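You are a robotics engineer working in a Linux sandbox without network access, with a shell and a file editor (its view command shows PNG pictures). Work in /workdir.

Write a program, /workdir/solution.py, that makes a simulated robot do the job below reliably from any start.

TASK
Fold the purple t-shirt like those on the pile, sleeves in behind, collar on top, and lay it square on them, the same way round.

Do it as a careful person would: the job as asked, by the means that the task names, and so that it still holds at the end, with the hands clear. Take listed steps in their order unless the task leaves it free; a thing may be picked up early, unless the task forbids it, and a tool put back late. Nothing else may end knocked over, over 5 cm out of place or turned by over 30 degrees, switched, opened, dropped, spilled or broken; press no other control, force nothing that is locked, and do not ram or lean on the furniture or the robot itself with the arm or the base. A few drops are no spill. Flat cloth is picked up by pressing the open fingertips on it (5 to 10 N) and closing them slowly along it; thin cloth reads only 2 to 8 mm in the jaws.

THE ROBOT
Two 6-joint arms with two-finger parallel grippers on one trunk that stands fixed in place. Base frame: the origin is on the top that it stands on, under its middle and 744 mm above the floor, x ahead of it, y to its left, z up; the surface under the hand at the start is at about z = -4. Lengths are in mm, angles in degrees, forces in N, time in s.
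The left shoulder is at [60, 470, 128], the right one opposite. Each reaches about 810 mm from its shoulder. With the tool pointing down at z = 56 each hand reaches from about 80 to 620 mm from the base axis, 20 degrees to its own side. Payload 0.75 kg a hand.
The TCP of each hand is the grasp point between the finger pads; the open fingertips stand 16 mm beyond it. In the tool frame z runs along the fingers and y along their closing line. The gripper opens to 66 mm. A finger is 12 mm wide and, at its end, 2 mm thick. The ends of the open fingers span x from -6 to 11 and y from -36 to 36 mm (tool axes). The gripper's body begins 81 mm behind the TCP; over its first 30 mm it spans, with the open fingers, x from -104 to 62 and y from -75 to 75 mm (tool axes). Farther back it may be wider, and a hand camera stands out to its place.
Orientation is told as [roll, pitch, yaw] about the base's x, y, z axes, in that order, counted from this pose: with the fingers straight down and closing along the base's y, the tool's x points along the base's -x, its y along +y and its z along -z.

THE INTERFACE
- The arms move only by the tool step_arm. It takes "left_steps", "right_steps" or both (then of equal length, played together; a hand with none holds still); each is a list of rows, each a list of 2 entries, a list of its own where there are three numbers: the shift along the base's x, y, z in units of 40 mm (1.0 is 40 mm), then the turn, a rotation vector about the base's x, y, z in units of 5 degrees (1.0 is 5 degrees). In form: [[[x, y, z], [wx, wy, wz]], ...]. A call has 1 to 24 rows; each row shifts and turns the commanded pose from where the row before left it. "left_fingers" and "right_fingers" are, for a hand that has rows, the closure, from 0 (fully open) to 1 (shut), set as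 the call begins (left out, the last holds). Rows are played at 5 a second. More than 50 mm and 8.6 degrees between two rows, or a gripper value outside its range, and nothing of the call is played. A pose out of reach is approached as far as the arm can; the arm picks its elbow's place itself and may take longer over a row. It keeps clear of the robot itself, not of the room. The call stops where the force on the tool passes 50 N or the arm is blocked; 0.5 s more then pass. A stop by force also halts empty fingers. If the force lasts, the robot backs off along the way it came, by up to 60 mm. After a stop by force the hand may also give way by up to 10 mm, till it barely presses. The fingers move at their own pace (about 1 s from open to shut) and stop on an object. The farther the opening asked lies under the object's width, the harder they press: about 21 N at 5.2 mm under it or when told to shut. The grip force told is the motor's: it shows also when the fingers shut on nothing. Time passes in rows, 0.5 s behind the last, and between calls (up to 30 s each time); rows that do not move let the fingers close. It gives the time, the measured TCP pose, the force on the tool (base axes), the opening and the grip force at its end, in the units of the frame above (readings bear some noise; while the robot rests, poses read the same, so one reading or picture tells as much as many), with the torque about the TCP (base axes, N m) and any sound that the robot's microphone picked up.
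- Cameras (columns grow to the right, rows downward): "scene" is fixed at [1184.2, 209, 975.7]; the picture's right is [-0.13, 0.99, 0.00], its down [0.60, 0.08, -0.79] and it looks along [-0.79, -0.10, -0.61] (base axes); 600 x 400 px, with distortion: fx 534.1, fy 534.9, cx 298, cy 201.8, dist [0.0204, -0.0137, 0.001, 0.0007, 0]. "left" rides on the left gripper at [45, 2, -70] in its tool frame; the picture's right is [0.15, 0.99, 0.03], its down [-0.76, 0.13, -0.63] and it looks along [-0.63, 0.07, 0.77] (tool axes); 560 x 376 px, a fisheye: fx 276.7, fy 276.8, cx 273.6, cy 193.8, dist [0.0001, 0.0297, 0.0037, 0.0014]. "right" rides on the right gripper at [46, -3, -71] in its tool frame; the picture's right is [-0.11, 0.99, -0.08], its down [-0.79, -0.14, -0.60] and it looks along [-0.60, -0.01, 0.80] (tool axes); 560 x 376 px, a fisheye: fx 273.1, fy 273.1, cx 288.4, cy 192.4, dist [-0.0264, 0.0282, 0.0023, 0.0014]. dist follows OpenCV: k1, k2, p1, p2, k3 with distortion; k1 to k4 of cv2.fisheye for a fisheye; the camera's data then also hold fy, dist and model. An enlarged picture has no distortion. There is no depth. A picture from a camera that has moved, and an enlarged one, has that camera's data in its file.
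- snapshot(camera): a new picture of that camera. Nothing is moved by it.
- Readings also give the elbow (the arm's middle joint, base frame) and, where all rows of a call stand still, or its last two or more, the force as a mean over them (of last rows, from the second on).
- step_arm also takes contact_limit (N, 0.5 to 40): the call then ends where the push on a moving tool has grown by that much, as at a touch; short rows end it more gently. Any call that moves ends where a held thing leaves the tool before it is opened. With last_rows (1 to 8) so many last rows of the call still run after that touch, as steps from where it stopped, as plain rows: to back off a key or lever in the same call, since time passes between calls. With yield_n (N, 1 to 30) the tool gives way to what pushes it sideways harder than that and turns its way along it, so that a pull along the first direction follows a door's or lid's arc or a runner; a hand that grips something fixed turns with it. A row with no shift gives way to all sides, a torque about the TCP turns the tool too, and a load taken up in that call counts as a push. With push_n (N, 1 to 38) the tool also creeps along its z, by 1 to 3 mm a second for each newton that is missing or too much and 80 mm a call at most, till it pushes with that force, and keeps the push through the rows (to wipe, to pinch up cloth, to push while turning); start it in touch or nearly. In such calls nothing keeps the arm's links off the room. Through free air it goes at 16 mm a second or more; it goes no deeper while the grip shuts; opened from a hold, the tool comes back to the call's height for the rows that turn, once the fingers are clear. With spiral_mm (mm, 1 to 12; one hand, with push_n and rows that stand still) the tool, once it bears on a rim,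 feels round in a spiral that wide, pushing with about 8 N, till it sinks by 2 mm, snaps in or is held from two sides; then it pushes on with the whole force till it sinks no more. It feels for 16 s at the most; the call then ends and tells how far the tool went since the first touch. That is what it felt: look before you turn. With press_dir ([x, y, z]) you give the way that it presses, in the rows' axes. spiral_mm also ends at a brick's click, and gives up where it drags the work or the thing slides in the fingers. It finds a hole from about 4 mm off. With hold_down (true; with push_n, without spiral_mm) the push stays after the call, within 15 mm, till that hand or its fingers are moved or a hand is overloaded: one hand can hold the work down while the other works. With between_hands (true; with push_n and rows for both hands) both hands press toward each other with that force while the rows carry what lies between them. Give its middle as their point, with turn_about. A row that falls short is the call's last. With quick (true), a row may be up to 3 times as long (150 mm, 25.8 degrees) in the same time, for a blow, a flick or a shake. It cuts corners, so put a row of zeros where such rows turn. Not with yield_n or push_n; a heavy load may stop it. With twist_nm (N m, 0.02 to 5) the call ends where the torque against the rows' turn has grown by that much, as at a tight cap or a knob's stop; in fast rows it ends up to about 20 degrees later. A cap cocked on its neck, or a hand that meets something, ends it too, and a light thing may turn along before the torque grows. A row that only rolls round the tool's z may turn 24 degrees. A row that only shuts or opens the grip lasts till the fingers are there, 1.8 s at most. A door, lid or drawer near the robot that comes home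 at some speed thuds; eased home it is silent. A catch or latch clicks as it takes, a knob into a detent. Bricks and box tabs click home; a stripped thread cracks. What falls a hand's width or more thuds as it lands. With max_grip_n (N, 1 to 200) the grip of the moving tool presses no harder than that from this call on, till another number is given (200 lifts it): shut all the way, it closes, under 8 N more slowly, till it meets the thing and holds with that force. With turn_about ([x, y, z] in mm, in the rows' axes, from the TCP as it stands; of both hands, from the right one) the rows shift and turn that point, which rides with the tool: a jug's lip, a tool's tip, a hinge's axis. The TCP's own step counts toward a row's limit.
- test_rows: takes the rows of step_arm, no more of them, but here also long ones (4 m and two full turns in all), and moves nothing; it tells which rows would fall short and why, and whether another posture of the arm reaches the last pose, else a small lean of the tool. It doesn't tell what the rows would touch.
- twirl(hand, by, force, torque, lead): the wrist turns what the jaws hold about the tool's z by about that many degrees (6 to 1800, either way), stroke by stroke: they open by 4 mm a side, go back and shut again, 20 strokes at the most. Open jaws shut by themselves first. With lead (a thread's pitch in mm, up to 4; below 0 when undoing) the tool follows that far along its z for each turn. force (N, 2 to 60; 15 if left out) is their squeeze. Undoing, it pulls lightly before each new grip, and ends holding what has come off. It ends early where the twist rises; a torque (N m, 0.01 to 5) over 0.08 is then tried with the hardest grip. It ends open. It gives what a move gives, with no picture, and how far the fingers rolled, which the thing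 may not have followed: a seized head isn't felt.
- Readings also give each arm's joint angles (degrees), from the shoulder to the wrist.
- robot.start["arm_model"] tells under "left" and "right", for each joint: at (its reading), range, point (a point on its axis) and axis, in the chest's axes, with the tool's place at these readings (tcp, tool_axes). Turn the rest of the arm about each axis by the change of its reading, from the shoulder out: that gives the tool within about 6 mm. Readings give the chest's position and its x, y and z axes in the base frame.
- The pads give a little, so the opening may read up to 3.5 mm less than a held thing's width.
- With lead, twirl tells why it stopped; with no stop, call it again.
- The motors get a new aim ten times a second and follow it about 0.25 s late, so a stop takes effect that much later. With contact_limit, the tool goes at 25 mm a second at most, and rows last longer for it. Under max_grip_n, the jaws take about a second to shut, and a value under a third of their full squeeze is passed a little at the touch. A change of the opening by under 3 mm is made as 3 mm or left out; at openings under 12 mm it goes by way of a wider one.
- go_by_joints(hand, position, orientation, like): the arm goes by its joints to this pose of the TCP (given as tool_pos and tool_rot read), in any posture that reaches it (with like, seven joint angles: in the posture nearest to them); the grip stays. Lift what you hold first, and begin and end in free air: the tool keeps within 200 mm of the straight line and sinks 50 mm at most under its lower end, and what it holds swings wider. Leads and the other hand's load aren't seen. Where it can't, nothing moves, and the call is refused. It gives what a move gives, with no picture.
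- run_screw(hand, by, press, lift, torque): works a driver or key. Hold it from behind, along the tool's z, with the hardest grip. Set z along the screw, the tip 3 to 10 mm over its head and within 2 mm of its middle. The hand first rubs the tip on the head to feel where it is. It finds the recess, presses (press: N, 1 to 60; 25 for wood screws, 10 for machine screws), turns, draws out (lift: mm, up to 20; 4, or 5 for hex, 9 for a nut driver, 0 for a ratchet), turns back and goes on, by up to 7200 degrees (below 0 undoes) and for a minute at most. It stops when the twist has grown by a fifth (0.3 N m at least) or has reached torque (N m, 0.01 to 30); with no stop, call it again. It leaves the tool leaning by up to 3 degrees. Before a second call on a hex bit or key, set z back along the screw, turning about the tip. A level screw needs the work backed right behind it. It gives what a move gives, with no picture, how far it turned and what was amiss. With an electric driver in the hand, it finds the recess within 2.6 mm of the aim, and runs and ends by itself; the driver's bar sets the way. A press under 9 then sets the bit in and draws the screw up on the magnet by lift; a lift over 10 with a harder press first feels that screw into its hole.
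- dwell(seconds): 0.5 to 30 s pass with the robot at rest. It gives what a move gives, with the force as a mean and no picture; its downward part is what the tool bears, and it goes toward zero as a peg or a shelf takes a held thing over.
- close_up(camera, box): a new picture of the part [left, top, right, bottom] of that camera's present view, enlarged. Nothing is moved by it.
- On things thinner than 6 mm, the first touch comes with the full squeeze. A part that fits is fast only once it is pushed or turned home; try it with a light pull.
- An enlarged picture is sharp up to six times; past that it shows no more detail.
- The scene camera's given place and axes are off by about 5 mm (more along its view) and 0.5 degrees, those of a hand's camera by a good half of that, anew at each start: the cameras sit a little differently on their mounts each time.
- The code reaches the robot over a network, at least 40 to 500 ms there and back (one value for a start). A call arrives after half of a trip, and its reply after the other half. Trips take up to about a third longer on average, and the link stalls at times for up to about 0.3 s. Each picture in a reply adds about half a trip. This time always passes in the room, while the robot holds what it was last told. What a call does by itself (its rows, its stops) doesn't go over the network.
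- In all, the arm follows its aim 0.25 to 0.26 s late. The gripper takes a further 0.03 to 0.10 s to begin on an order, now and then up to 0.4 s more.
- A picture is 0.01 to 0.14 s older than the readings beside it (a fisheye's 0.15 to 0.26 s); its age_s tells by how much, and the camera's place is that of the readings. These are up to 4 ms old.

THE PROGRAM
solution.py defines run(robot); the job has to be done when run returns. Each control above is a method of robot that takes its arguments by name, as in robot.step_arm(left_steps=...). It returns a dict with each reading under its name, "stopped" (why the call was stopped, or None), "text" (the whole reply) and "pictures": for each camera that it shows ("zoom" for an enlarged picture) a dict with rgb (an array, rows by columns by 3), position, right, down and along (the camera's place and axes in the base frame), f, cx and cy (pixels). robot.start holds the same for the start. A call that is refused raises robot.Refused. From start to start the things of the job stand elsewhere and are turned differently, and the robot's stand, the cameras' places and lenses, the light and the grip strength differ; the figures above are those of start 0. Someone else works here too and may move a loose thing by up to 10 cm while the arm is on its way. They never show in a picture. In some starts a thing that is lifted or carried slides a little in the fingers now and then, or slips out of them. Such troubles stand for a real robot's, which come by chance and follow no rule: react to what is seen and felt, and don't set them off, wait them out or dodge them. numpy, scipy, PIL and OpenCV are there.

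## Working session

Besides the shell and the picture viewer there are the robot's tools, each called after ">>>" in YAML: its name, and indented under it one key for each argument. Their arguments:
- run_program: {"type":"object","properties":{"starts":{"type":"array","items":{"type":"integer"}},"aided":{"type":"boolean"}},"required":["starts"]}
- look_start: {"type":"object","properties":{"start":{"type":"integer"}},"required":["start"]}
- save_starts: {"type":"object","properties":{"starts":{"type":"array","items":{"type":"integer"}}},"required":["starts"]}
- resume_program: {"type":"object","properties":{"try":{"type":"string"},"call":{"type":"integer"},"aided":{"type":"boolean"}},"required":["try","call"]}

Start 0 reads:
time: 0.0
left_tool_pos: [396.6, 469.6, 279.9]
left_tool_rot: [0.1, 0.7, 0.0]
left_wrist_force: [0.2, 0.4, 0.4]
left_wrist_torque: [0.04, -0.03, 0.0]
left_finger_gap: 65.9
left_grasp_force: 0.0
left_joint angles: [0.1, -3.1, 0.0, 83.8, -0.1, 100.1, 0.1]
left_elbow: [103.0, 469.9, 431.2]
right_tool_pos: [303.0, -325.7, 284.4]
right_tool_rot: [-0.2, 0.3, -0.1]
right_wrist_force: [0.2, -0.5, 0.7]
right_wrist_torque: [0.03, -0.01, -0.01]
right_finger_gap: 65.9
right_grasp_force: 0.2
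right_joint angles: [30.7, -13.4, 0.0, 93.7, 0.0, 100.2, 30.7]
right_elbow: [49.9, -476.0, 434.0]
chest position: [0.0, 0.0, 128.0]
chest axes: [[1.0, 0.0, 0.0], [0.0, 1.0, 0.0], [0.0, 0.0, 1.0]]
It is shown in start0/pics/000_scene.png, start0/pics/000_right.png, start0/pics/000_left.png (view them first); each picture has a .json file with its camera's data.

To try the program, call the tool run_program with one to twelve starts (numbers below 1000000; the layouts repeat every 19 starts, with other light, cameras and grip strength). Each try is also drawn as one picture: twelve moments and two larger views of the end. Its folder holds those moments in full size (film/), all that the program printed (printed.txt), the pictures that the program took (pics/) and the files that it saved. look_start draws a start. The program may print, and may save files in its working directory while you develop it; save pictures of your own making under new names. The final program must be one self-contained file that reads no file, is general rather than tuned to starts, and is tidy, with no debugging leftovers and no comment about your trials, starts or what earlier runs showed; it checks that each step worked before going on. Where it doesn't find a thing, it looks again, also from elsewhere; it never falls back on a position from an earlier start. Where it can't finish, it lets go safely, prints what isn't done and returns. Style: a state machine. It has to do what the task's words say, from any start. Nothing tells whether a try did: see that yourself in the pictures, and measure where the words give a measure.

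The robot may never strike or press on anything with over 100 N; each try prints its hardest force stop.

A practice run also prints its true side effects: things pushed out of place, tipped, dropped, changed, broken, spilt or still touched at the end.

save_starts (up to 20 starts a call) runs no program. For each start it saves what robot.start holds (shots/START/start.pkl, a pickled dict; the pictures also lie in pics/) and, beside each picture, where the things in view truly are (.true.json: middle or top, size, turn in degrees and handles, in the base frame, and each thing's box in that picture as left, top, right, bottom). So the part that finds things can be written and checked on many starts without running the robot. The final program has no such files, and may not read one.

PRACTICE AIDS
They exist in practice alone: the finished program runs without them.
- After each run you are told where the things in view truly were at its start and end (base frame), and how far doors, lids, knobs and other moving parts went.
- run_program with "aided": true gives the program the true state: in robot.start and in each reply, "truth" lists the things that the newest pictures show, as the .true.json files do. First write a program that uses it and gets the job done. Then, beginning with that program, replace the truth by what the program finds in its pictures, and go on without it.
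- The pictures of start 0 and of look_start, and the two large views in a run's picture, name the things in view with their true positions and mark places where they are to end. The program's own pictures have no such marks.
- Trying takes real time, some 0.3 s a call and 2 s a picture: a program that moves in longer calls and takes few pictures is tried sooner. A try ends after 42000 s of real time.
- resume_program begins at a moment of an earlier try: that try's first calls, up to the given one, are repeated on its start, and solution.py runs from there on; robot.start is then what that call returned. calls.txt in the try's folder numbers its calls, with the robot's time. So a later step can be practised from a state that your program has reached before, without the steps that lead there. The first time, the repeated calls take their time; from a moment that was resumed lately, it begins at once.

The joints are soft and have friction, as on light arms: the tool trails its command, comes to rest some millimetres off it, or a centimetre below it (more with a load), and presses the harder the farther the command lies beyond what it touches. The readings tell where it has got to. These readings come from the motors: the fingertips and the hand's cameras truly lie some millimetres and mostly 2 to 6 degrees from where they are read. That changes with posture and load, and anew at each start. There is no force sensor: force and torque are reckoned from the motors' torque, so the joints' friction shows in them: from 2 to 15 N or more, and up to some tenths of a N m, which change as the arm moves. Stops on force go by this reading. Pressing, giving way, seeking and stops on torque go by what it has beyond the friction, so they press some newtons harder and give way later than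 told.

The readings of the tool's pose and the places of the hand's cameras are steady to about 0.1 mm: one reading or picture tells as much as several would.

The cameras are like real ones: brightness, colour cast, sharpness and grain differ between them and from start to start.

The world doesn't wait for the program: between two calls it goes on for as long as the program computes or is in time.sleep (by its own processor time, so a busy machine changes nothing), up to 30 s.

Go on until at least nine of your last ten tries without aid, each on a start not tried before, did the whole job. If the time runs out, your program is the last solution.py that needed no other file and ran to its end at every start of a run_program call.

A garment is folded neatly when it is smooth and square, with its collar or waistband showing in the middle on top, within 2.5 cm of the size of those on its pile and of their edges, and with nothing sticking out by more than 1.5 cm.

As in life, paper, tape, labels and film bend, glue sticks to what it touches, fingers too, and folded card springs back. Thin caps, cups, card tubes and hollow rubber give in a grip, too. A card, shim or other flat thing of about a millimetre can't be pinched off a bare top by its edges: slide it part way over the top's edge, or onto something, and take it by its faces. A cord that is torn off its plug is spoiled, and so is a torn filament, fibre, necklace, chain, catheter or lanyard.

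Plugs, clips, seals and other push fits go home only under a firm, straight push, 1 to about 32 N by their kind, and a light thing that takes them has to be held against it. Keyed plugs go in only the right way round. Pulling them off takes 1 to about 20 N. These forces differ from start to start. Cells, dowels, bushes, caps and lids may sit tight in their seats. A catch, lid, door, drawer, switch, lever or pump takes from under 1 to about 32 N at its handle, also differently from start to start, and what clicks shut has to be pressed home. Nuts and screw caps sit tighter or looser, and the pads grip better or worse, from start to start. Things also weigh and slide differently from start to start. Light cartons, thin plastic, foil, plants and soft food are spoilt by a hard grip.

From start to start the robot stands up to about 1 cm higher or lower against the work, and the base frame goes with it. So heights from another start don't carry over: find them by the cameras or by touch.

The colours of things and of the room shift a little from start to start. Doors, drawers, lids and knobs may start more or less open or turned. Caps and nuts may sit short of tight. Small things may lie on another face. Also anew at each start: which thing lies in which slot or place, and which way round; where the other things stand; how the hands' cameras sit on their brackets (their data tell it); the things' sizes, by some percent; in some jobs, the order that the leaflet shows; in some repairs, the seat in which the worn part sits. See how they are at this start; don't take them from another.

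```bash
cd /workdir && ls -laR . | head -50 && cat start0/pics/*.json; nproc; free -g; python3 -c "import cv2, scipy, numpy; print(cv2.__version__, scipy.__version__, numpy.__version__)"
```

```text
.:
total 16
drwxr-xr-x  4 agent agent 4096 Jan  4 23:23 .
drwxr-xr-x 22 root  root  4096 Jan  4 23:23 ..
drwxr-xr-x  2 agent agent 4096 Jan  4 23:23 pics
drwxr-xr-x  3 agent agent 4096 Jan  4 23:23 start0

./pics:
total 8
drwxr-xr-x 2 agent agent 4096 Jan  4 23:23 .
drwxr-xr-x 4 agent agent 4096 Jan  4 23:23 ..

./start0:
total 12
drwxr-xr-x 3 agent agent 4096 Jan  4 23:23 .
drwxr-xr-x 4 agent agent 4096 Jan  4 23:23 ..
drwxr-xr-x 2 agent agent 4096 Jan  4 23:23 pics

./start0/pics:
total 824
drwxr-xr-x 2 agent agent   4096 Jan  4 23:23 .
drwxr-xr-x 3 agent agent   4096 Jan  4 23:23 ..
-rw-r--r-- 1 agent agent    270 Jan  1  1970 000_left.json
-rw-r--r-- 1 agent agent 226552 Jan  1  1970 000_left.png
-rw-r--r-- 1 agent agent    272 Jan  1  1970 000_right.json
-rw-r--r-- 1 agent agent 248017 Jan  1  1970 000_right.png
-rw-r--r-- 1 agent agent    272 Jan  1  1970 000_scene.json
-rw-r--r-- 1 agent agent 341493 Jan  1  1970 000_scene.png
{"position": [353.2, 472.1, 350.8], "right": [-0.1464, 0.9888, -0.0297], "down": [0.769, 0.1326, 0.6253], "along": [0.6222, 0.0686, -0.7799], "f": 276.7, "cx": 273.6, "cy": 193.8, "fy": 276.8, "dist": [0.0001, 0.0297, 0.0037, 0.0014], "model": "fisheye", "age_s": 0.169}{"position": [256.7, -329.0, 355.7], "right": [0.1159, 0.9907, 0.0722], "down": [0.7912, -0.136, 0.5963], "along": [0.6005, -0.0119, -0.7995], "f": 273.1, "cx": 288.4, "cy": 192.4, "fy": 273.1, "dist": [-0.0264, 0.0282, 0.0023, 0.0014], "model": "fisheye", "age_s": 0.236}{"position": [1184.2, 209.0, 975.7], "right": [-0.1286, 0.9917, 0.0], "down": [0.6018, 0.078, -0.7948], "along":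 [-0.7882, -0.1022, -0.6068], "f": 534.1, "cx": 298.0, "cy": 201.8, "fy": 534.9, "dist": [0.0204, -0.0137, 0.001, 0.0007, 0], "model": "radial", "age_s": 0.109}2
               total        used        free      shared  buff/cache   available
Mem:               3           0           3           0           0           3
Swap:              0           0           0
4.12.0 1.16.1 2.3.5
```

View /workdir/start0/pics/000_scene.png

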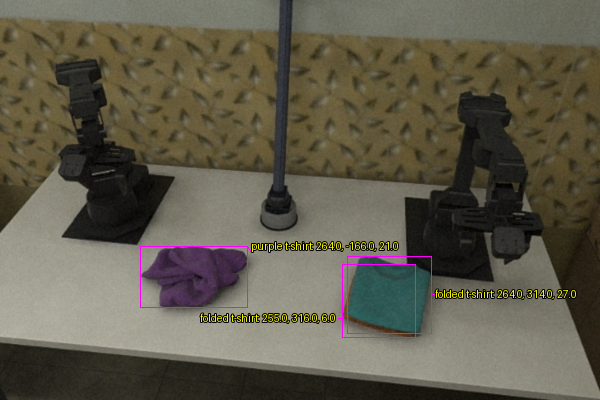

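View /workdir/start0/pics/000_right.png

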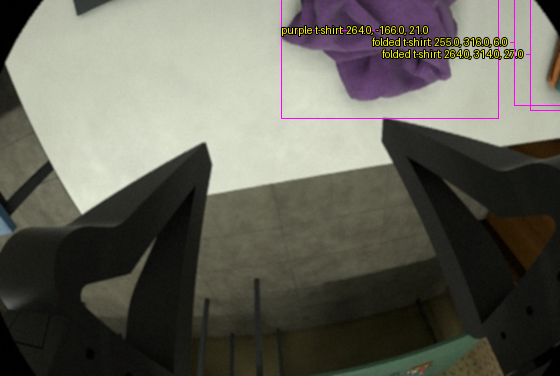

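View /workdir/start0/pics/000_left.png

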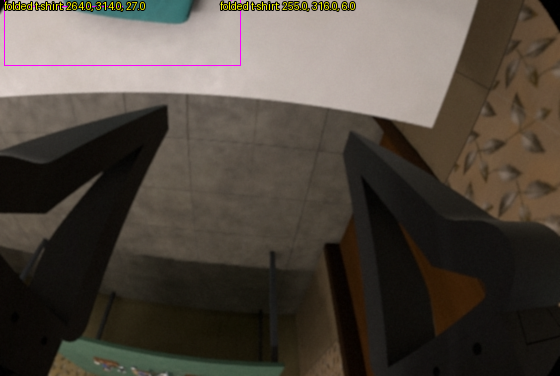

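>>> save_starts:
  starts: [0,1,2,3,4,5,6,7,8,9,10,11,12,13,14,15,16,17,18]

```text
shots/0: start.pkl, pics/000_scene.true.json, pics/000_right.true.json, pics/000_left.true.json
shots/1: start.pkl, pics/000_scene.true.json, pics/000_right.true.json, pics/000_left.true.json
shots/2: start.pkl, pics/000_scene.true.json, pics/000_right.true.json, pics/000_left.true.json
shots/3: start.pkl, pics/000_scene.true.json, pics/000_right.true.json, pics/000_left.true.json
shots/4: start.pkl, pics/000_scene.true.json, pics/000_right.true.json, pics/000_left.true.json
shots/5: start.pkl, pics/000_scene.true.json, pics/000_right.true.json, pics/000_left.true.json
shots/6: start.pkl, pics/000_scene.true.json, pics/000_right.true.json, pics/000_left.true.json
shots/7: start.pkl, pics/000_scene.true.json, pics/000_right.true.json, pics/000_left.true.json
shots/8: start.pkl, pics/000_scene.true.json, pics/000_right.true.json, pics/000_left.true.json
shots/9: start.pkl, pics/000_scene.true.json, pics/000_right.true.json, pics/000_left.true.json
shots/10: start.pkl, pics/000_scene.true.json, pics/000_right.true.json, pics/000_left.true.json
shots/11: start.pkl, pics/000_scene.true.json, pics/000_right.true.json, pics/000_left.true.json
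shots/12: start.pkl, pics/000_scene.true.json, pics/000_right.true.json, pics/000_left.true.json
shots/13: start.pkl, pics/000_scene.true.json, pics/000_right.true.json, pics/000_left.true.json
shots/14: start.pkl, pics/000_scene.true.json, pics/000_right.true.json, pics/000_left.true.json
shots/15: start.pkl, pics/000_scene.true.json, pics/000_right.true.json, pics/000_left.true.json
shots/16: start.pkl, pics/000_scene.true.json, pics/000_right.true.json, pics/000_left.true.json
shots/17: start.pkl, pics/000_scene.true.json, pics/000_right.true.json, pics/000_left.true.json
shots/18: start.pkl, pics/000_scene.true.json, pics/000_right.true.json, pics/000_left.true.json
```

```bash
cd /workdir && ls shots/0 shots/0/pics; for i in 0 1 2 3; do cat shots/$i/pics/000_scene.true.json; echo; done; python3 -c "
import pickle
d=pickle.load(open('shots/0/start.pkl','rb'))
for k,v in d.items():
    if k!='pictures': print(k, v)
print({k:{a:(b if a!='rgb' else b.shape) for a,b in v.items()} for k,v in d['pictures'].items()})
"
python3 -c "
import cv2, numpy as np
ims=[cv2.imread(f'shots/{i}/pics/000_scene.png') for i in range(19)]
for i,im in enumerate(ims): cv2.putText(im,str(i),(10,30),0,1,(0,255,255),2)
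ims.append(ims[0]*0)
cv2.imwrite('m1.png',np.vstack([np.hstack(ims[r*3:r*3+3]) for r in range(3)]))
cv2.imwrite('m2.png',np.vstack([np.hstack(ims[9+r*3:9+r*3+3]) for r in range(3)]))
"; pip list 2>/dev/null; which gcc g++ cc clang
```

```text
shots/0:
pics
start.pkl

shots/0/pics:
000_left.json
000_left.png
000_left.true.json
000_right.json
000_right.png
000_right.true.json
000_scene.json
000_scene.png
000_scene.true.json
{"time_s": 0.0, "things": [{"name": "purple t-shirt", "centre": [264.0, -166.0, 21.0], "corners": [[367.0, -222.0, 1.0], [341.0, -100.0, 27.0], [184.0, -58.0, 3.0], [211.0, -267.0, 3.0]], "top_z": 69.0, "own_corners": [[248.0, -156.0, -3.0], [271.0, -219.0, -3.0], [286.0, -258.0, 1.0], [213.0, -81.0, -4.0]], "lies_open": 0.24, "neck": [243.0, -279.0, -3.0], "box": [140, 246, 247, 307]}, {"name": "folded t-shirt", "centre": [264.0, 314.0, 27.0], "size": [189.0, 229.0, 21.0], "yaw": 81.0, "tilt": 0, "foot_top_z": [16.0, 37.0], "box": [347, 256, 431, 333]}, {"name": "folded t-shirt", "centre": [255.0, 316.0, 6.0], "size": [189.0, 229.0, 21.0], "yaw": 78.0, "tilt": 0, "foot_top_z": [-7.0, 18.0], "box": [342, 264, 415, 337]}]}
{"time_s": 0.0, "things": [{"name": "purple t-shirt", "centre": [240.0, 282.0, 19.0], "corners": [[131.0, 325.0, -2.0], [173.0, 207.0, 24.0], [333.0, 184.0, 0.0], [281.0, 389.0, 1.0]], "top_z": 66.0, "own_corners": [[258.0, 274.0, -6.0], [227.0, 334.0, -6.0], [208.0, 371.0, -2.0], [301.0, 204.0, -6.0]], "lies_open": 0.24, "neck": [247.0, 397.0, -6.0], "box": [229, 266, 335, 388]}, {"name": "folded t-shirt", "centre": [141.0, -242.0, 24.0], "size": [189.0, 229.0, 21.0], "yaw": -113.0, "tilt": 0, "foot_top_z": [14.0, 34.0], "box": [468, 206, 595, 284]}, {"name": "folded t-shirt", "centre": [150.0, -242.0, 3.0], "size": [189.0, 229.0, 21.0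], "yaw": -116.0, "tilt": 0, "foot_top_z": [-9.0, 15.0], "box": [464, 221, 585, 289]}]}
{"time_s": 0.0, "things": [{"name": "purple t-shirt", "centre": [217.0, -180.0, 21.0], "corners": [[333.0, -199.0, 1.0], [268.0, -93.0, 27.0], [106.0, -104.0, 3.0], [200.0, -293.0, 3.0]], "top_z": 69.0, "own_corners": [[199.0, -176.0, -3.0], [241.0, -228.0, -3.0], [268.0, -261.0, 1.0], [141.0, -117.0, -3.0]], "lies_open": 0.24, "neck": [234.0, -294.0, -3.0], "box": [263, 279, 412, 380]}, {"name": "folded t-shirt", "centre": [170.0, 257.0, 27.0], "size": [189.0, 229.0, 21.0], "yaw": 96.0, "tilt": 0, "foot_top_z": [17.0, 37.0], "box": [84, 189, 207, 288]}, {"name": "folded t-shirt", "centre": [161.0, 254.0, 6.0], "size": [189.0, 229.0, 21.0], "yaw": 93.0, "tilt": 0, "foot_top_z": [-7.0, 18.0], "box": [88, 222, 210, 298]}]}
{"time_s": 0.0, "things": [{"name": "purple t-shirt", "centre": [229.0, -240.0, 21.0], "corners": [[330.0, -298.0, 1.0], [307.0, -176.0, 27.0], [151.0, -129.0, 3.0], [172.0, -339.0, 3.0]], "top_z": 69.0, "own_corners": [[213.0, -229.0, -3.0], [234.0, -293.0, -3.0], [247.0, -333.0, 1.0], [180.0, -154.0, -4.0]], "lies_open": 0.24, "neck": [205.0, -352.0, -3.0], "box": [91, 228, 217, 298]}, {"name": "folded t-shirt", "centre": [250.0, 224.0, 27.0], "size": [189.0, 229.0, 21.0], "yaw": 71.0, "tilt": 0, "foot_top_z": [16.0, 37.0], "box": [309, 249, 430, 348]}, {"name": "folded t-shirt", "centre": [240.0, 225.0, 6.0], "size": [189.0, 229.0, 21.0], "yaw": 68.0, "tilt": 0, "foot_top_z": [-7.0, 18.0], "box": [306, 286, 427, 352]}]}
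stopped None
text time: 0.0
left_tool_pos: [396.6, 469.6, 279.9]
left_tool_rot: [0.1, 0.7, 0.0]
left_wrist_force: [0.2, 0.4, 0.4]
left_wrist_torque: [0.04, -0.03, 0.0]
left_finger_gap: 65.9
left_grasp_force: 0.0
left_joint angles: [0.1, -3.1, 0.0, 83.8, -0.1, 100.1, 0.1]
left_elbow: [103.0, 469.9, 431.2]
right_tool_pos: [303.0, -325.7, 284.4]
right_tool_rot: [-0.2, 0.3, -0.1]
right_wrist_force: [0.2, -0.5, 0.7]
right_wrist_torque: [0.03, -0.01, -0.01]
right_finger_gap: 65.9
right_grasp_force: 0.2
right_joint angles: [30.7, -13.4, 0.0, 93.7, 0.0, 100.2, 30.7]
right_elbow: [49.9, -476.0, 434.0]
chest position: [0.0, 0.0, 128.0]
chest axes: [[1.0, 0.0, 0.0], [0.0, 1.0, 0.0], [0.0, 0.0, 1.0]]
time 0.0
left_tool_pos [396.6, 469.6, 279.9]
left_tool_rot [0.1, 0.7, 0.0]
left_wrist_force [0.2, 0.4, 0.4]
left_wrist_torque [0.04, -0.03, 0.0]
left_finger_gap 65.9
left_grasp_force 0.0
left_joint angles [0.1, -3.1, 0.0, 83.8, -0.1, 100.1, 0.1]
left_elbow [103.0, 469.9, 431.2]
right_tool_pos [303.0, -325.7, 284.4]
right_tool_rot [-0.2, 0.3, -0.1]
right_wrist_force [0.2, -0.5, 0.7]
right_wrist_torque [0.03, -0.01, -0.01]
right_finger_gap 65.9
right_grasp_force 0.2
right_joint angles [30.7, -13.4, 0.0, 93.7, 0.0, 100.2, 30.7]
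right_elbow [49.9, -476.0, 434.0]
chest position [0.0, 0.0, 128.0]
chest axes [[1.0, 0.0, 0.0], [0.0, 1.0, 0.0], [0.0, 0.0, 1.0]]
arm_model {'left': {'at': [0.13, -3.12, 0.0, 83.77, -0.09, 100.11, 0.11], 'range': [[-175.0, 175.0], [-104.0, 70.0], [0.0, 0.0], [2.0, 178.0], [-175.0, 175.0], [-105.0, 126.0], [-175.0, 175.0]], 'point': [[60.0, 470.0, -48.0], [60.0, 470.0, 0.0], [60.0, 470.0, 0.0], [103.1, 469.9, 302.8], [300.5, 469.5, 335.3], [399.1, 469.2, 351.6], [397.8, 469.4, 246.9]], 'axis': [[0.0, 0.0, -1.0], [0.0022, 1.0, 0.0], [0.0, 0.0, 0.0], [0.0022, 1.0, 0.0], [-0.9867, 0.0022, -0.1625], [0.002, 1.0, 0.0016], [0.0132, -0.0017, 0.9999]], 'slides': [False, False, False, False, False, False, False], 'tcp': [396.6, 469.6, 151.9], 'tool_axes': [[-0.9999, -0.0007, 0.0124], [-0.0007, 1.0, 0.0017], [-0.0124, 0.0017, -0.9999]]}, 'right': {'at': [30.7, -13.4, 0.0, 93.68, 0.01, 100.18, 30.73], 'range': [[-175.0, 175.0], [-104.0, 70.0], [0.0, 0.0], [2.0, 178.0], [-175.0, 175.0], [-105.0, 126.0], [-175.0, 175.0]], 'point': [[60.0, -470.0, -48.0], [60.0, -470.0, 0.0], [60.0, -470.0, 0.0], [50.0, -475.9, 305.7], [219.5, -375.3, 339.4], [304.3, -324.9, 356.3], [303.6, -325.4, 251.6]], 'axis': [[0.0, 0.0, 1.0], [-0.5106, 0.8598, 0.0], [0.0, 0.0, 0.0], [-0.5106, 0.8598, 0.0], [0.8475, 0.5032, 0.1688], [-0.5106, 0.8598, 0.0001], [-0.0069, -0.004, -1.0]], 'slides': [False, False, False, False, False, False, False], 'tcp': [303.0, -325.7, 156.6], 'tool_axes': [[-1.0, 0.0013, 0.0061], [0.0013, 1.0, -0.004], [-0.0061, -0.004, -1.0]]}}
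{'scene': {'position': array([1184.2,  209. ,  975.7]), 'right': array([-0.1286,  0.9917,  0.    ]), 'down': array([ 0.6018,  0.078 , -0.7948]), 'along': array([-0.7882, -0.1022, -0.6068]), 'f': 534.1, 'cx': 298.0, 'cy': 201.8, 'fy': 534.9, 'dist': array([ 0.0204, -0.0137,  0.001 ,  0.0007,  0.    ]), 'model': 'radial', 'age_s': 0.109, 'rgb': (400, 600, 3)}, 'right': {'position': array([ 256.7, -329. ,  355.7]), 'right': array([0.1159, 0.9907, 0.0722]), 'down': array([ 0.7912, -0.136 ,  0.5963]), 'along': array([ 0.6005, -0.0119, -0.7995]), 'f': 273.1, 'cx': 288.4, 'cy': 192.4, 'fy': 273.1, 'dist': array([-0.0264,  0.0282,  0.0023,  0.0014]), 'model': 'fisheye', 'age_s': 0.236, 'rgb': (376, 560, 3)}, 'left': {'position': array([353.2, 472.1, 350.8]), 'right': array([-0.1464,  0.9888, -0.0297]), 'down': array([0.769 , 0.1326, 0.6253]), 'along': array([ 0.6222,  0.0686, -0.7799]), 'f': 276.7, 'cx': 273.6, 'cy': 193.8, 'fy': 276.8, 'dist': array([0.0001, 0.0297, 0.0037, 0.0014]), 'model': 'fisheye', 'age_s': 0.169, 'rgb': (376, 560, 3)}}which: no gcc in (/usr/local/sbin:/usr/local/bin:/usr/sbin:/usr/bin:/sbin:/bin)
which: no g++ in (/usr/local/sbin:/usr/local/bin:/usr/sbin:/usr/bin:/sbin:/bin)
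which: no cc in (/usr/local/sbin:/usr/local/bin:/usr/sbin:/usr/bin:/sbin:/bin)
which: no clang in (/usr/local/sbin:/usr/local/bin:/usr/sbin:/usr/bin:/sbin:/bin)
```

View /workdir/m1.png

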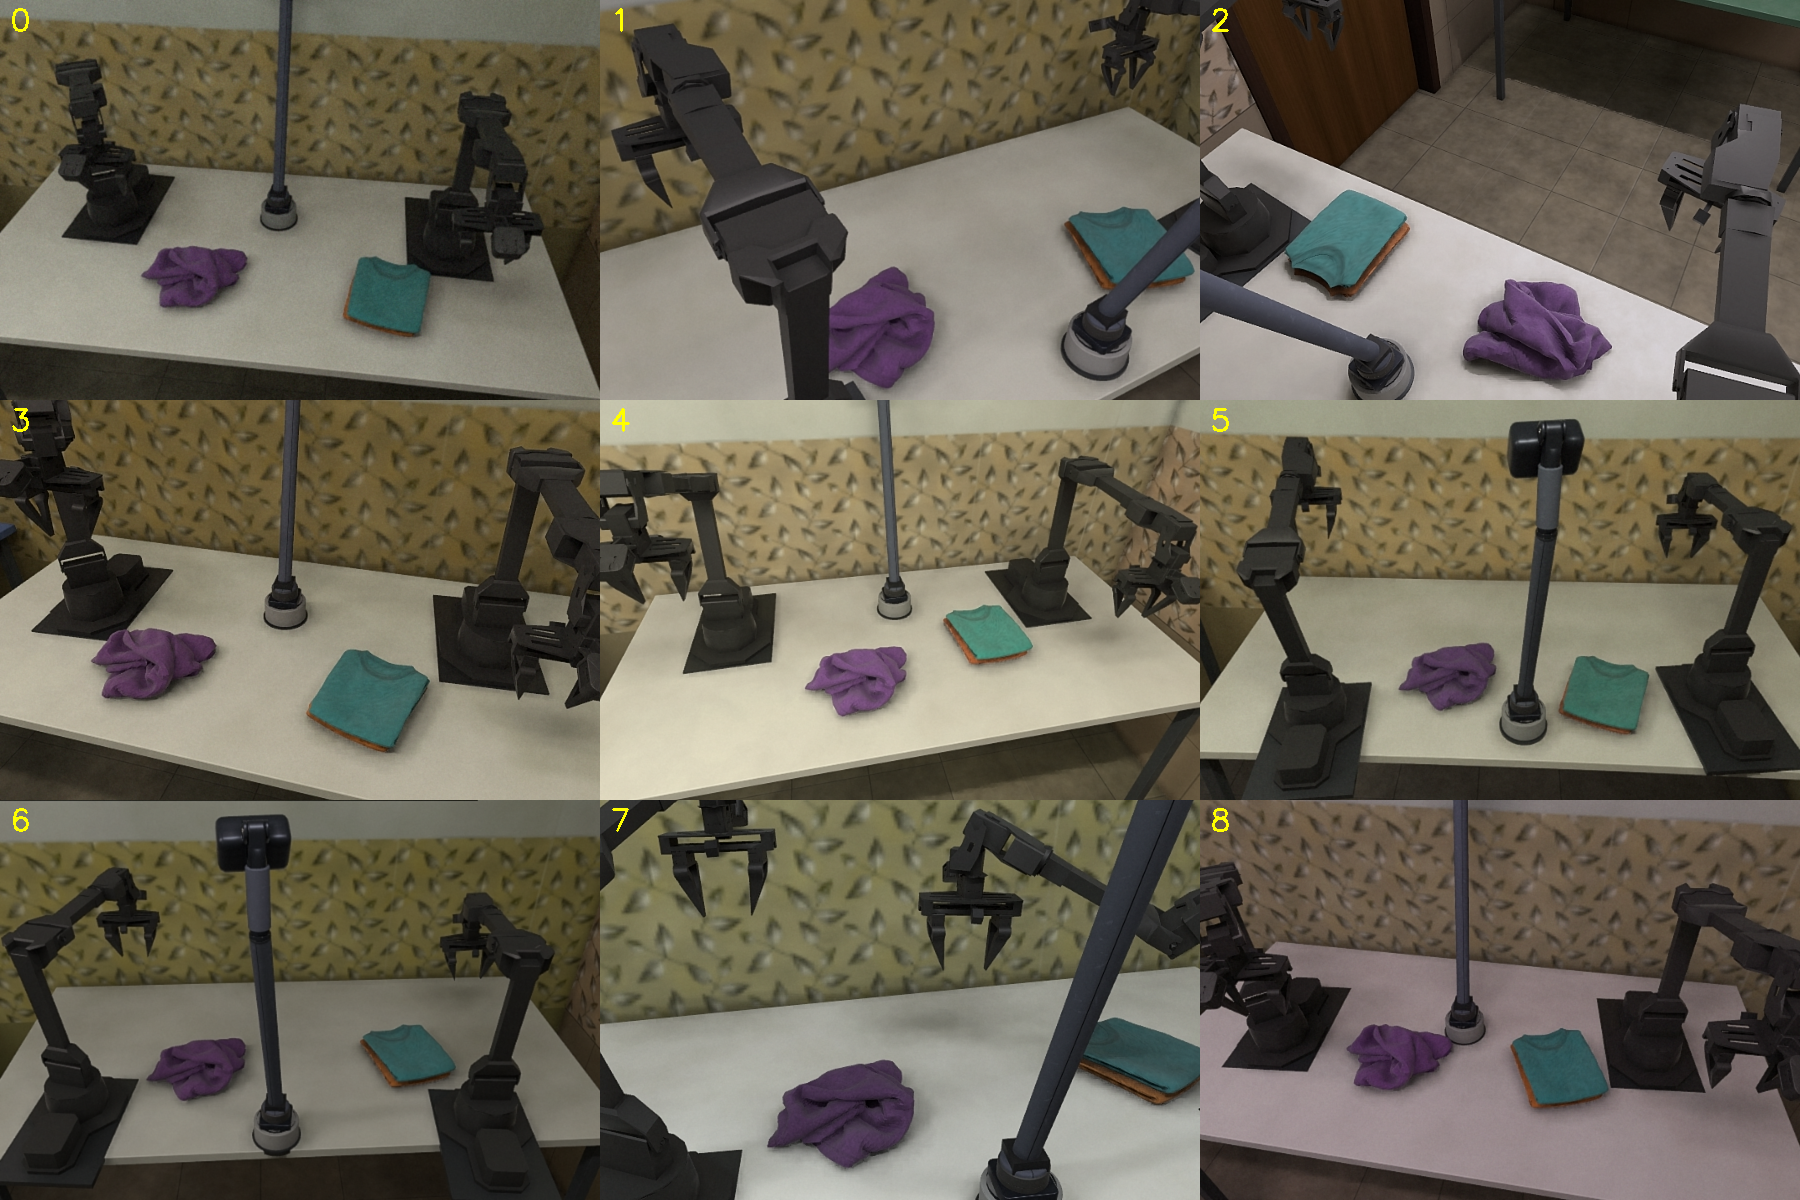

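View /workdir/m2.png

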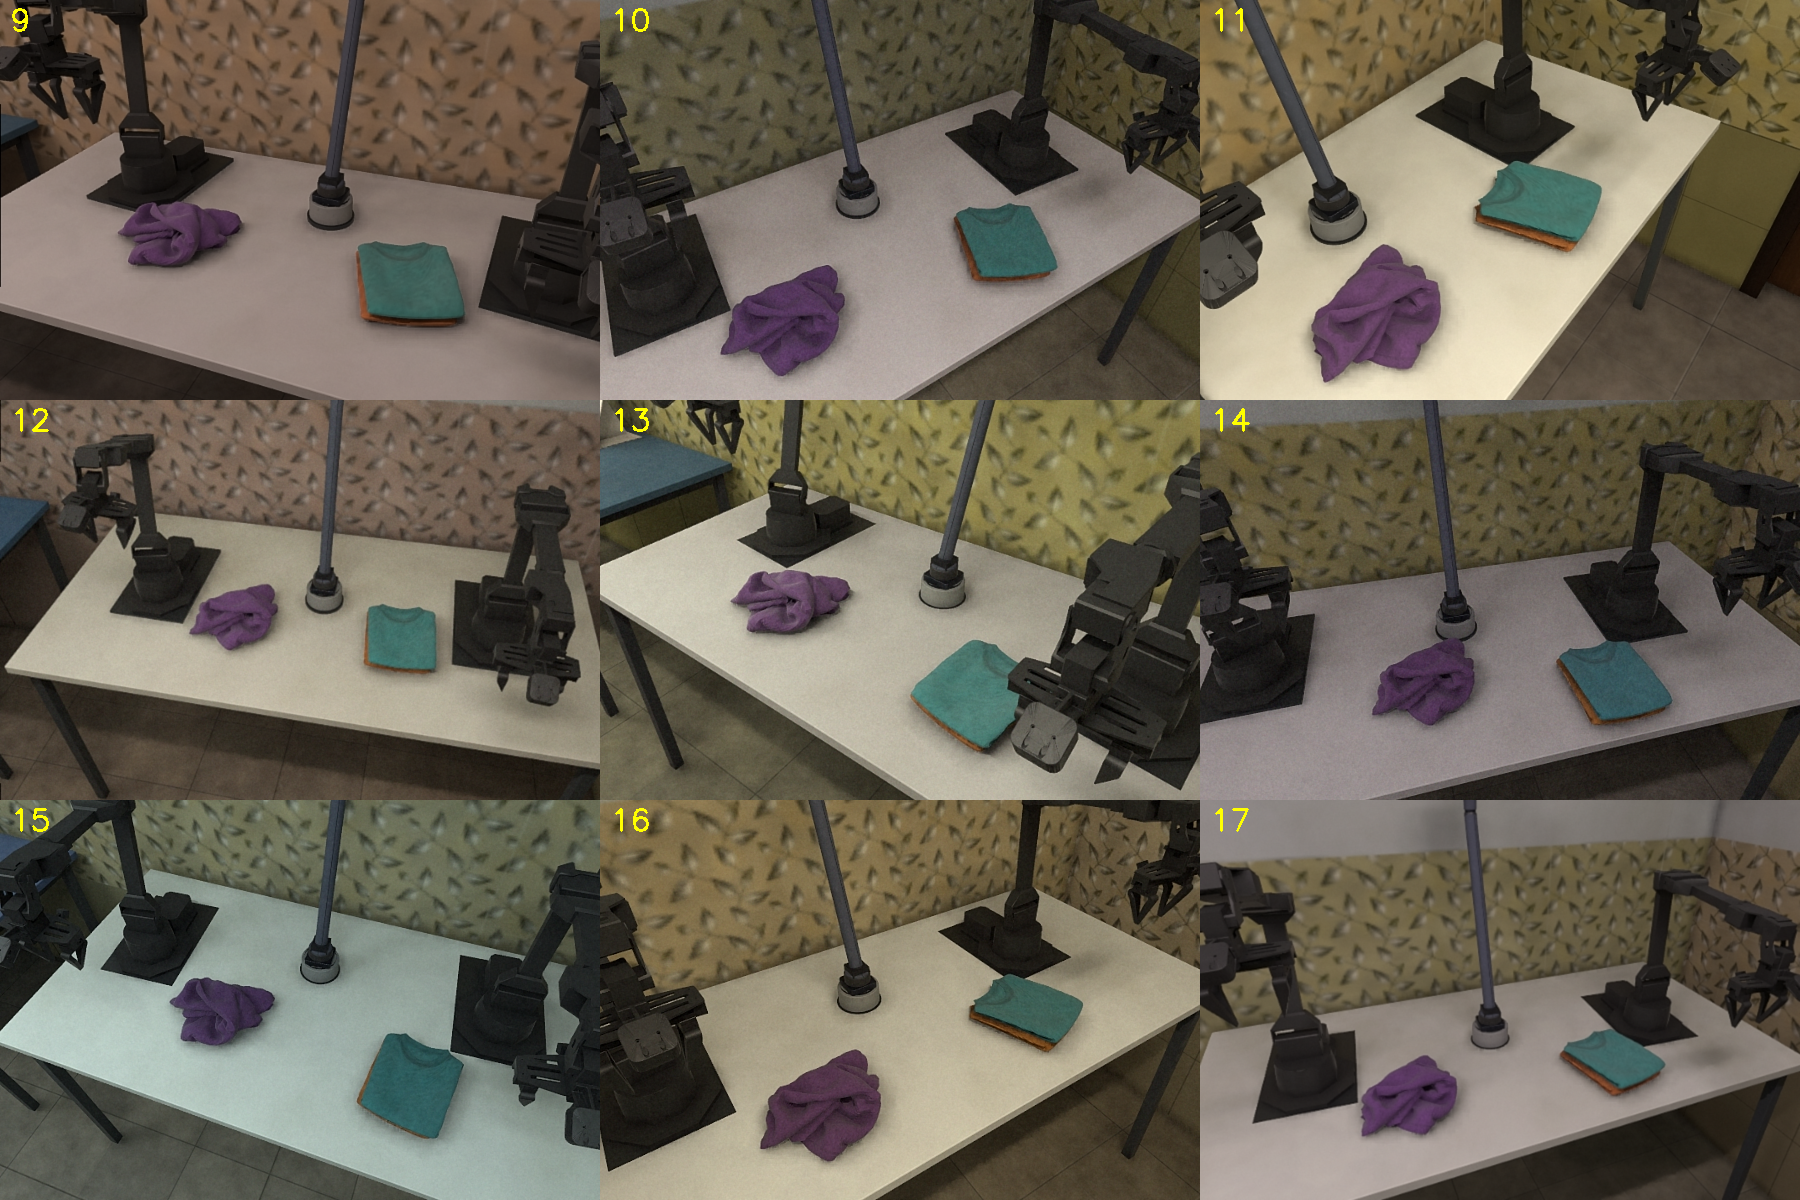

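```bash
cd /workdir && mkdir -p dev && cat > dev/tab.py <<'E'
import json,pickle,numpy as np,sys
np.set_printoptions(suppress=True,precision=0,linewidth=200)
for i in map(int,sys.argv[1:]):
    t=json.load(open(f'shots/{i}/pics/000_scene.true.json'))['things']
    d=pickle.load(open(f'shots/{i}/start.pkl','rb'))
    s=t[0]; c=np.array(s['centre']); n=np.array(s['neck'])
    a=np.arctan2(*(n-c)[1::-1]); R=np.array([[np.cos(a),np.sin(a)],[-np.sin(a),np.cos(a)]])
    oc=(np.array(s['own_corners'])[:,:2]-c[:2])@R.T
    print(i,c,round(np.degrees(a)),round(np.linalg.norm((n-c)[:2])),oc.ravel(),s['top_z'],s['lies_open'],'| pile',[ (x['centre'],x['size'],x['yaw']) for x in t[1:2]],len(t),'cam',d['pictures']['scene']['position'],d['pictures']['scene']['f'])
E
python3 dev/tab.py $(seq 0 18)
cat > dev/geo.py <<'E'
import numpy as np, cv2
def project(cam,P):
    P=np.asarray(P,float)-np.asarray(cam['position'])
    x=P@np.asarray(cam['right']);y=P@np.asarray(cam['down']);z=P@np.asarray(cam['along'])
    m=cam.get('model');k=cam.get('dist')
    if m=='fisheye':
        r=np.hypot(x,y);t=np.arctan2(r,z);t2=t*t
        s=t*(1+t2*(k[0]+t2*(k[1]+t2*(k[2]+t2*k[3]))))/np.maximum(r,1e-9)
        u,v=x*s,y*s
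    else:
        z=np.where(z>1,z,1e-3)
        u,v=x/z,y/z
        if k is not None:
            r2=np.minimum(u*u+v*v,1.5);s=1+r2*(k[0]+r2*(k[1]+r2*k[4]))
            u,v=u*s+2*k[2]*u*v+k[3]*(r2+2*u*u),v*s+k[2]*(r2+2*v*v)+2*k[3]*u*v
    return np.stack([u*cam['f']+cam['cx'],v*cam.get('fy',cam['f'])+cam['cy']],-1)
def topview(cam,z=0,x=(-300,800),y=(-800,800),res=2):
    X,Y=np.meshgrid(np.arange(x[1],x[0],-res),np.arange(y[1],y[0],-res),indexing='ij')
    uv=project(cam,np.stack([X,Y,X*0+z],-1)).astype(np.float32)
    return cv2.remap(cam['rgb'],uv[...,0],uv[...,1],cv2.INTER_LINEAR)
E
python3 -c "
import sys;sys.path.insert(0,'dev')
from geo import *;import pickle
ims=[]
for i in range(19):
    d=pickle.load(open(f'shots/{i}/start.pkl','rb'))
    im=topview(d['pictures']['scene'],-4,res=4)[...,::-1].copy()
    for x in range(-200,800,200): cv2.line(im,(0,(800-x)//4),(400,(800-x)//4),(0,0,255) if x==0 else (255,0,0),1)
    for y in range(-600,800,200): cv2.line(im,((800-y)//4,0),((800-y)//4,300),(0,0,255) if y==0 else (255,0,0),1)
    cv2.putText(im,str(i),(10,30),0,1,(0,255,255),2);ims.append(im)
ims.append(ims[0]*0)
cv2.imwrite('m1.png',np.vstack([np.hstack(ims[r*4:r*4+4]) for r in range(5)]))
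"
```

```text
0 [ 264. -166.   21.] -101 115 [ -7. -18.  51.  17.  86.  38. -74. -66.] 69.0 0.24 | pile [([264.0, 314.0, 27.0], [189.0, 229.0, 21.0], 81.0)] 3 cam [1184.  209.  976.] 534.1
1 [240. 282.  19.] 87 115 [ -7. -18.  51.  16.  87.  37. -74. -66.] 66.0 0.24 | pile [([141.0, -242.0, 24.0], [189.0, 229.0, 21.0], -113.0)] 3 cam [-324.  579.  748.] 555.8
2 [ 217. -180.   21.] -82 115 [ -7. -17.  51.  17.  88.  38. -74. -66.] 69.0 0.24 | pile [([170.0, 257.0, 27.0], [189.0, 229.0, 21.0], 96.0)] 3 cam [-177. -400.  913.] 522.6
3 [ 229. -240.   21.] -102 115 [ -7. -18.  51.  16.  87.  37. -74. -66.] 69.0 0.24 | pile [([250.0, 224.0, 27.0], [189.0, 229.0, 21.0], 71.0)] 3 cam [920. 211. 690.] 475.4
4 [ 282. -137.   21.] -107 115 [ -7. -18.  50.  16.  87.  38. -74. -67.] 68.0 0.24 | pile [([183.0, 228.0, 26.0], [189.0, 229.0, 21.0], 95.0)] 3 cam [ 992. -204.  734.] 401.1
5 [174. 154.  17.] 87 115 [ -6. -18.  51.  16.  87.  38. -74. -66.] 64.0 0.24 | pile [([77.0, -209.0, 22.0], [189.0, 229.0, 21.0], -115.0)] 2 cam [-853.  130.  928.] 539.4
6 [210. 207.  23.] 92 115 [ -7. -18.  51.  16.  86.  38. -73. -66.] 70.0 0.24 | pile [([288.0, -322.0, 28.0], [189.0, 229.0, 21.0], -68.0)] 3 cam [-859.  -88.  908.] 544.8
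7 [225. 194.  24.] 97 115 [ -6. -18.  52.  16.  87.  38. -73. -66.] 72.0 0.24 | pile [([309.0, -325.0, 30.0], [189.0, 229.0, 21.0], -56.0)] 3 cam [-488.  228.  552.] 550.3
8 [ 112. -152.   25.] -116 115 [ -7. -18.  51.  17.  87.  38. -74. -65.] 72.0 0.24 | pile [] 1 cam [826. 147. 810.] 433.0
9 [ 216. -266.   16.] -91 115 [ -7. -18.  51.  16.  87.  38. -74. -66.] 63.0 0.24 | pile [([168.0, 229.0, 21.0], [189.0, 229.0, 21.0], 113.0)] 3 cam [936. 392. 647.] 516.6
10 [ 253. -262.   20.] -104 114 [ -7. -18.  51.  16.  86.  38. -74. -66.] 67.0 0.24 | pile [([292.0, 223.0, 25.0], [189.0, 229.0, 21.0], 69.0)] 3 cam [ 848. -356.  792.] 484.2
11 [223. -90.  21.] -93 115 [ -7. -18.  51.  16.  87.  37. -73. -67.] 68.0 0.24 | pile [([272.0, 290.0, 26.0], [189.0, 229.0, 21.0], 107.0)] 3 cam [ 712. -395.  761.] 550.3
12 [ 118. -214.   17.] -70 115 [ -7. -18.  50.  16.  87.  38. -75. -66.] 65.0 0.24 | pile [([115.0, 228.0, 23.0], [189.0, 229.0, 21.0], 95.0)] 3 cam [1123.  214. 1073.] 550.3
13 [ 260. -225.   25.] -70 116 [ -6. -17.  51.  16.  88.  38. -74. -65.] 73.0 0.24 | pile [([210.0, 253.0, 31.0], [189.0, 229.0, 21.0], 87.0)] 3 cam [799. 572. 683.] 510.9
14 [181. -87.  20.] -83 115 [ -6. -18.  51.  15.  87.  38. -73. -67.] 67.0 0.24 | pile [([286.0, 302.0, 25.0], [189.0, 229.0, 21.0], 92.0)] 3 cam [ 909. -113.  731.] 438.7
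15 [ 212. -200.   25.] -104 115 [ -7. -17.  51.  16.  87.  39. -74. -65.] 73.0 0.24 | pile [([283.0, 284.0, 31.0], [189.0, 229.0, 21.0], 79.0)] 3 cam [790. 190. 918.] 449.7
16 [ 259. -211.   24.] -101 115 [ -7. -18.  51.  17.  87.  39. -73. -66.] 72.0 0.24 | pile [([274.0, 293.0, 30.0], [189.0, 229.0, 21.0], 110.0)] 3 cam [ 845. -430.  730.] 477.4
17 [ 195. -241.   24.] -70 115 [ -7. -18.  52.  16.  88.  38. -74. -67.] 72.0 0.24 | pile [([212.0, 264.0, 30.0], [189.0, 229.0, 21.0], 107.0)] 3 cam [ 996. -282.  674.] 434.1
18 [ 223. -172.   21.] -87 115 [ -7. -18.  51.  16.  87.  38. -73. -66.] 68.0 0.24 | pile [([200.0, 238.0, 27.0], [189.0, 229.0, 21.0], 64.0)] 3 cam [894.  32. 851.] 432.9
```

View /workdir/m1.png

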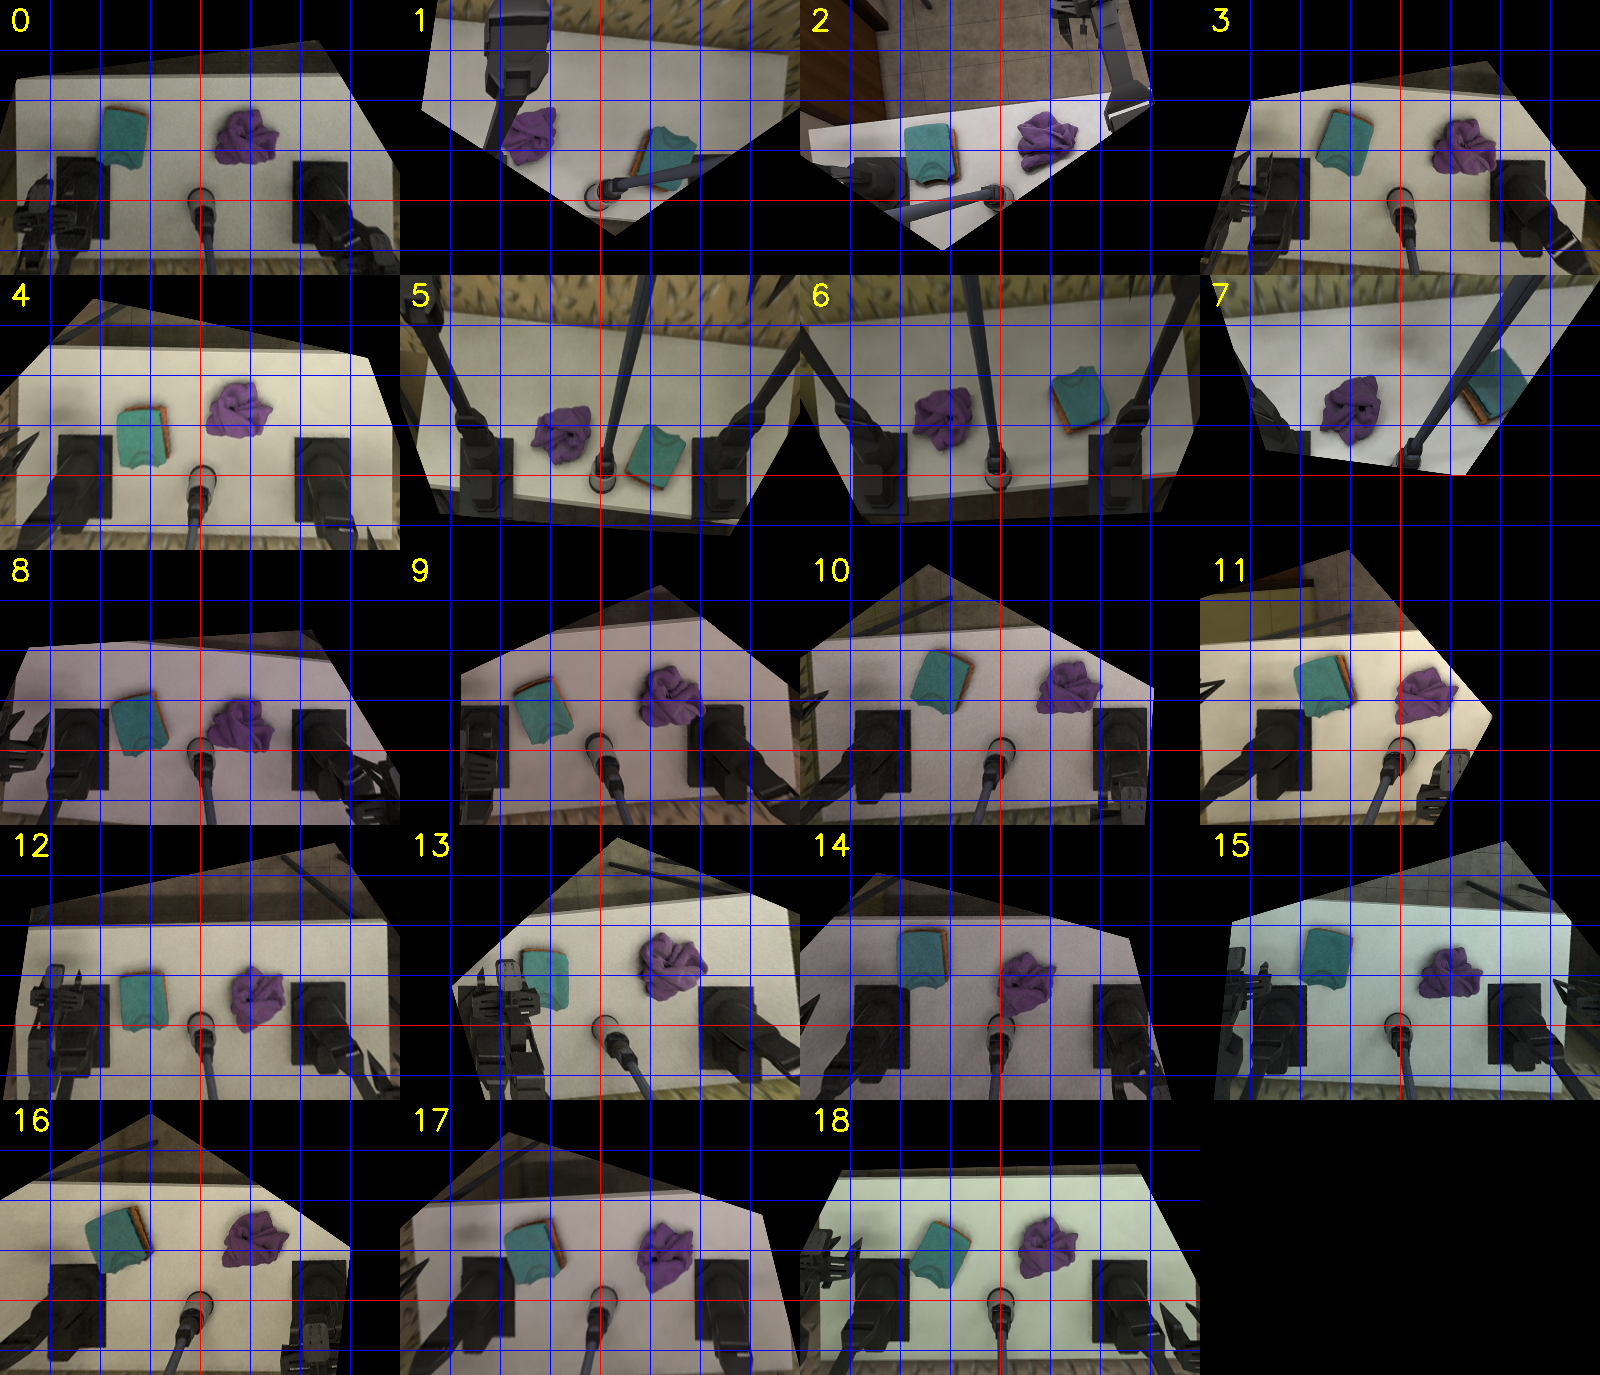

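```bash
cd /workdir && cat > solution.py <<'E'
import numpy as np, time, os, pickle
from scipy.spatial.transform import Rotation as Rot
def show(tag,r):
    print(tag,'wall %.1f'%(time.time()-T0),'t',r['time'],r['stopped'])
    for h in ('left','right'): print('   ',h,r[h+'_tool_pos'],r[h+'_tool_rot'],r[h+'_wrist_force'],r[h+'_finger_gap'],r[h+'_grasp_force'])
    print('   pics',list(r['pictures']), [t for t in (r.get('truth') or []) if 'purple' in str(t)][:1])
T0=time.time()
def rows(d,w=(0,0,0),n=None):
    d=np.array(d,float);w=np.array(w,float)
    n=n or max(1,int(np.ceil(max(np.linalg.norm(d)/45,np.linalg.norm(w)/8))))
    return [[list(d/n/40),list(w/n/5)]]*n
def run(robot):
    print(os.getcwd(),os.listdir('.'))
    r=robot.start; show('start',r); print(r.get('truth'))
    r=robot.close_up(camera='scene',box=[120,226,270,326]); print(r['text']); print({k:v for k,v in r['pictures']['zoom'].items() if k!='rgb'},r['pictures']['zoom']['rgb'].shape, list(r))
    print('wall',time.time()-T0)
    r=robot.close_up(camera='scene',box=[312,246,462,346])
    r=robot.step_arm(right_steps=rows((-20,160,0),(0,35,0))); show('move',r); print(r['text'])
    r=robot.snapshot(camera='right'); print(r['text'])
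    print('wall',time.time()-T0)
    r=robot.step_arm(right_steps=rows((-19,0,-160),(0,-35,0))); show('move',r)
    r=robot.step_arm(right_steps=rows((0,0,-80))); show('down',r)
    r=robot.step_arm(right_steps=rows((0,0,0),n=5),right_fingers=1); show('shut',r)
    r=robot.step_arm(right_steps=rows((0,0,250))); show('up',r)
    r=robot.snapshot(camera='scene')
    r=robot.step_arm(right_steps=rows((0,0,200),(45,-30,0))); show('up',r)
    r=robot.snapshot(camera='scene')
    print(robot.test_rows(right_steps=[[[0,0,12],[0,0,0]]])['text'])
    r=robot.dwell(seconds=2); show('dwell',r)
E
```

```text
(no output)
```

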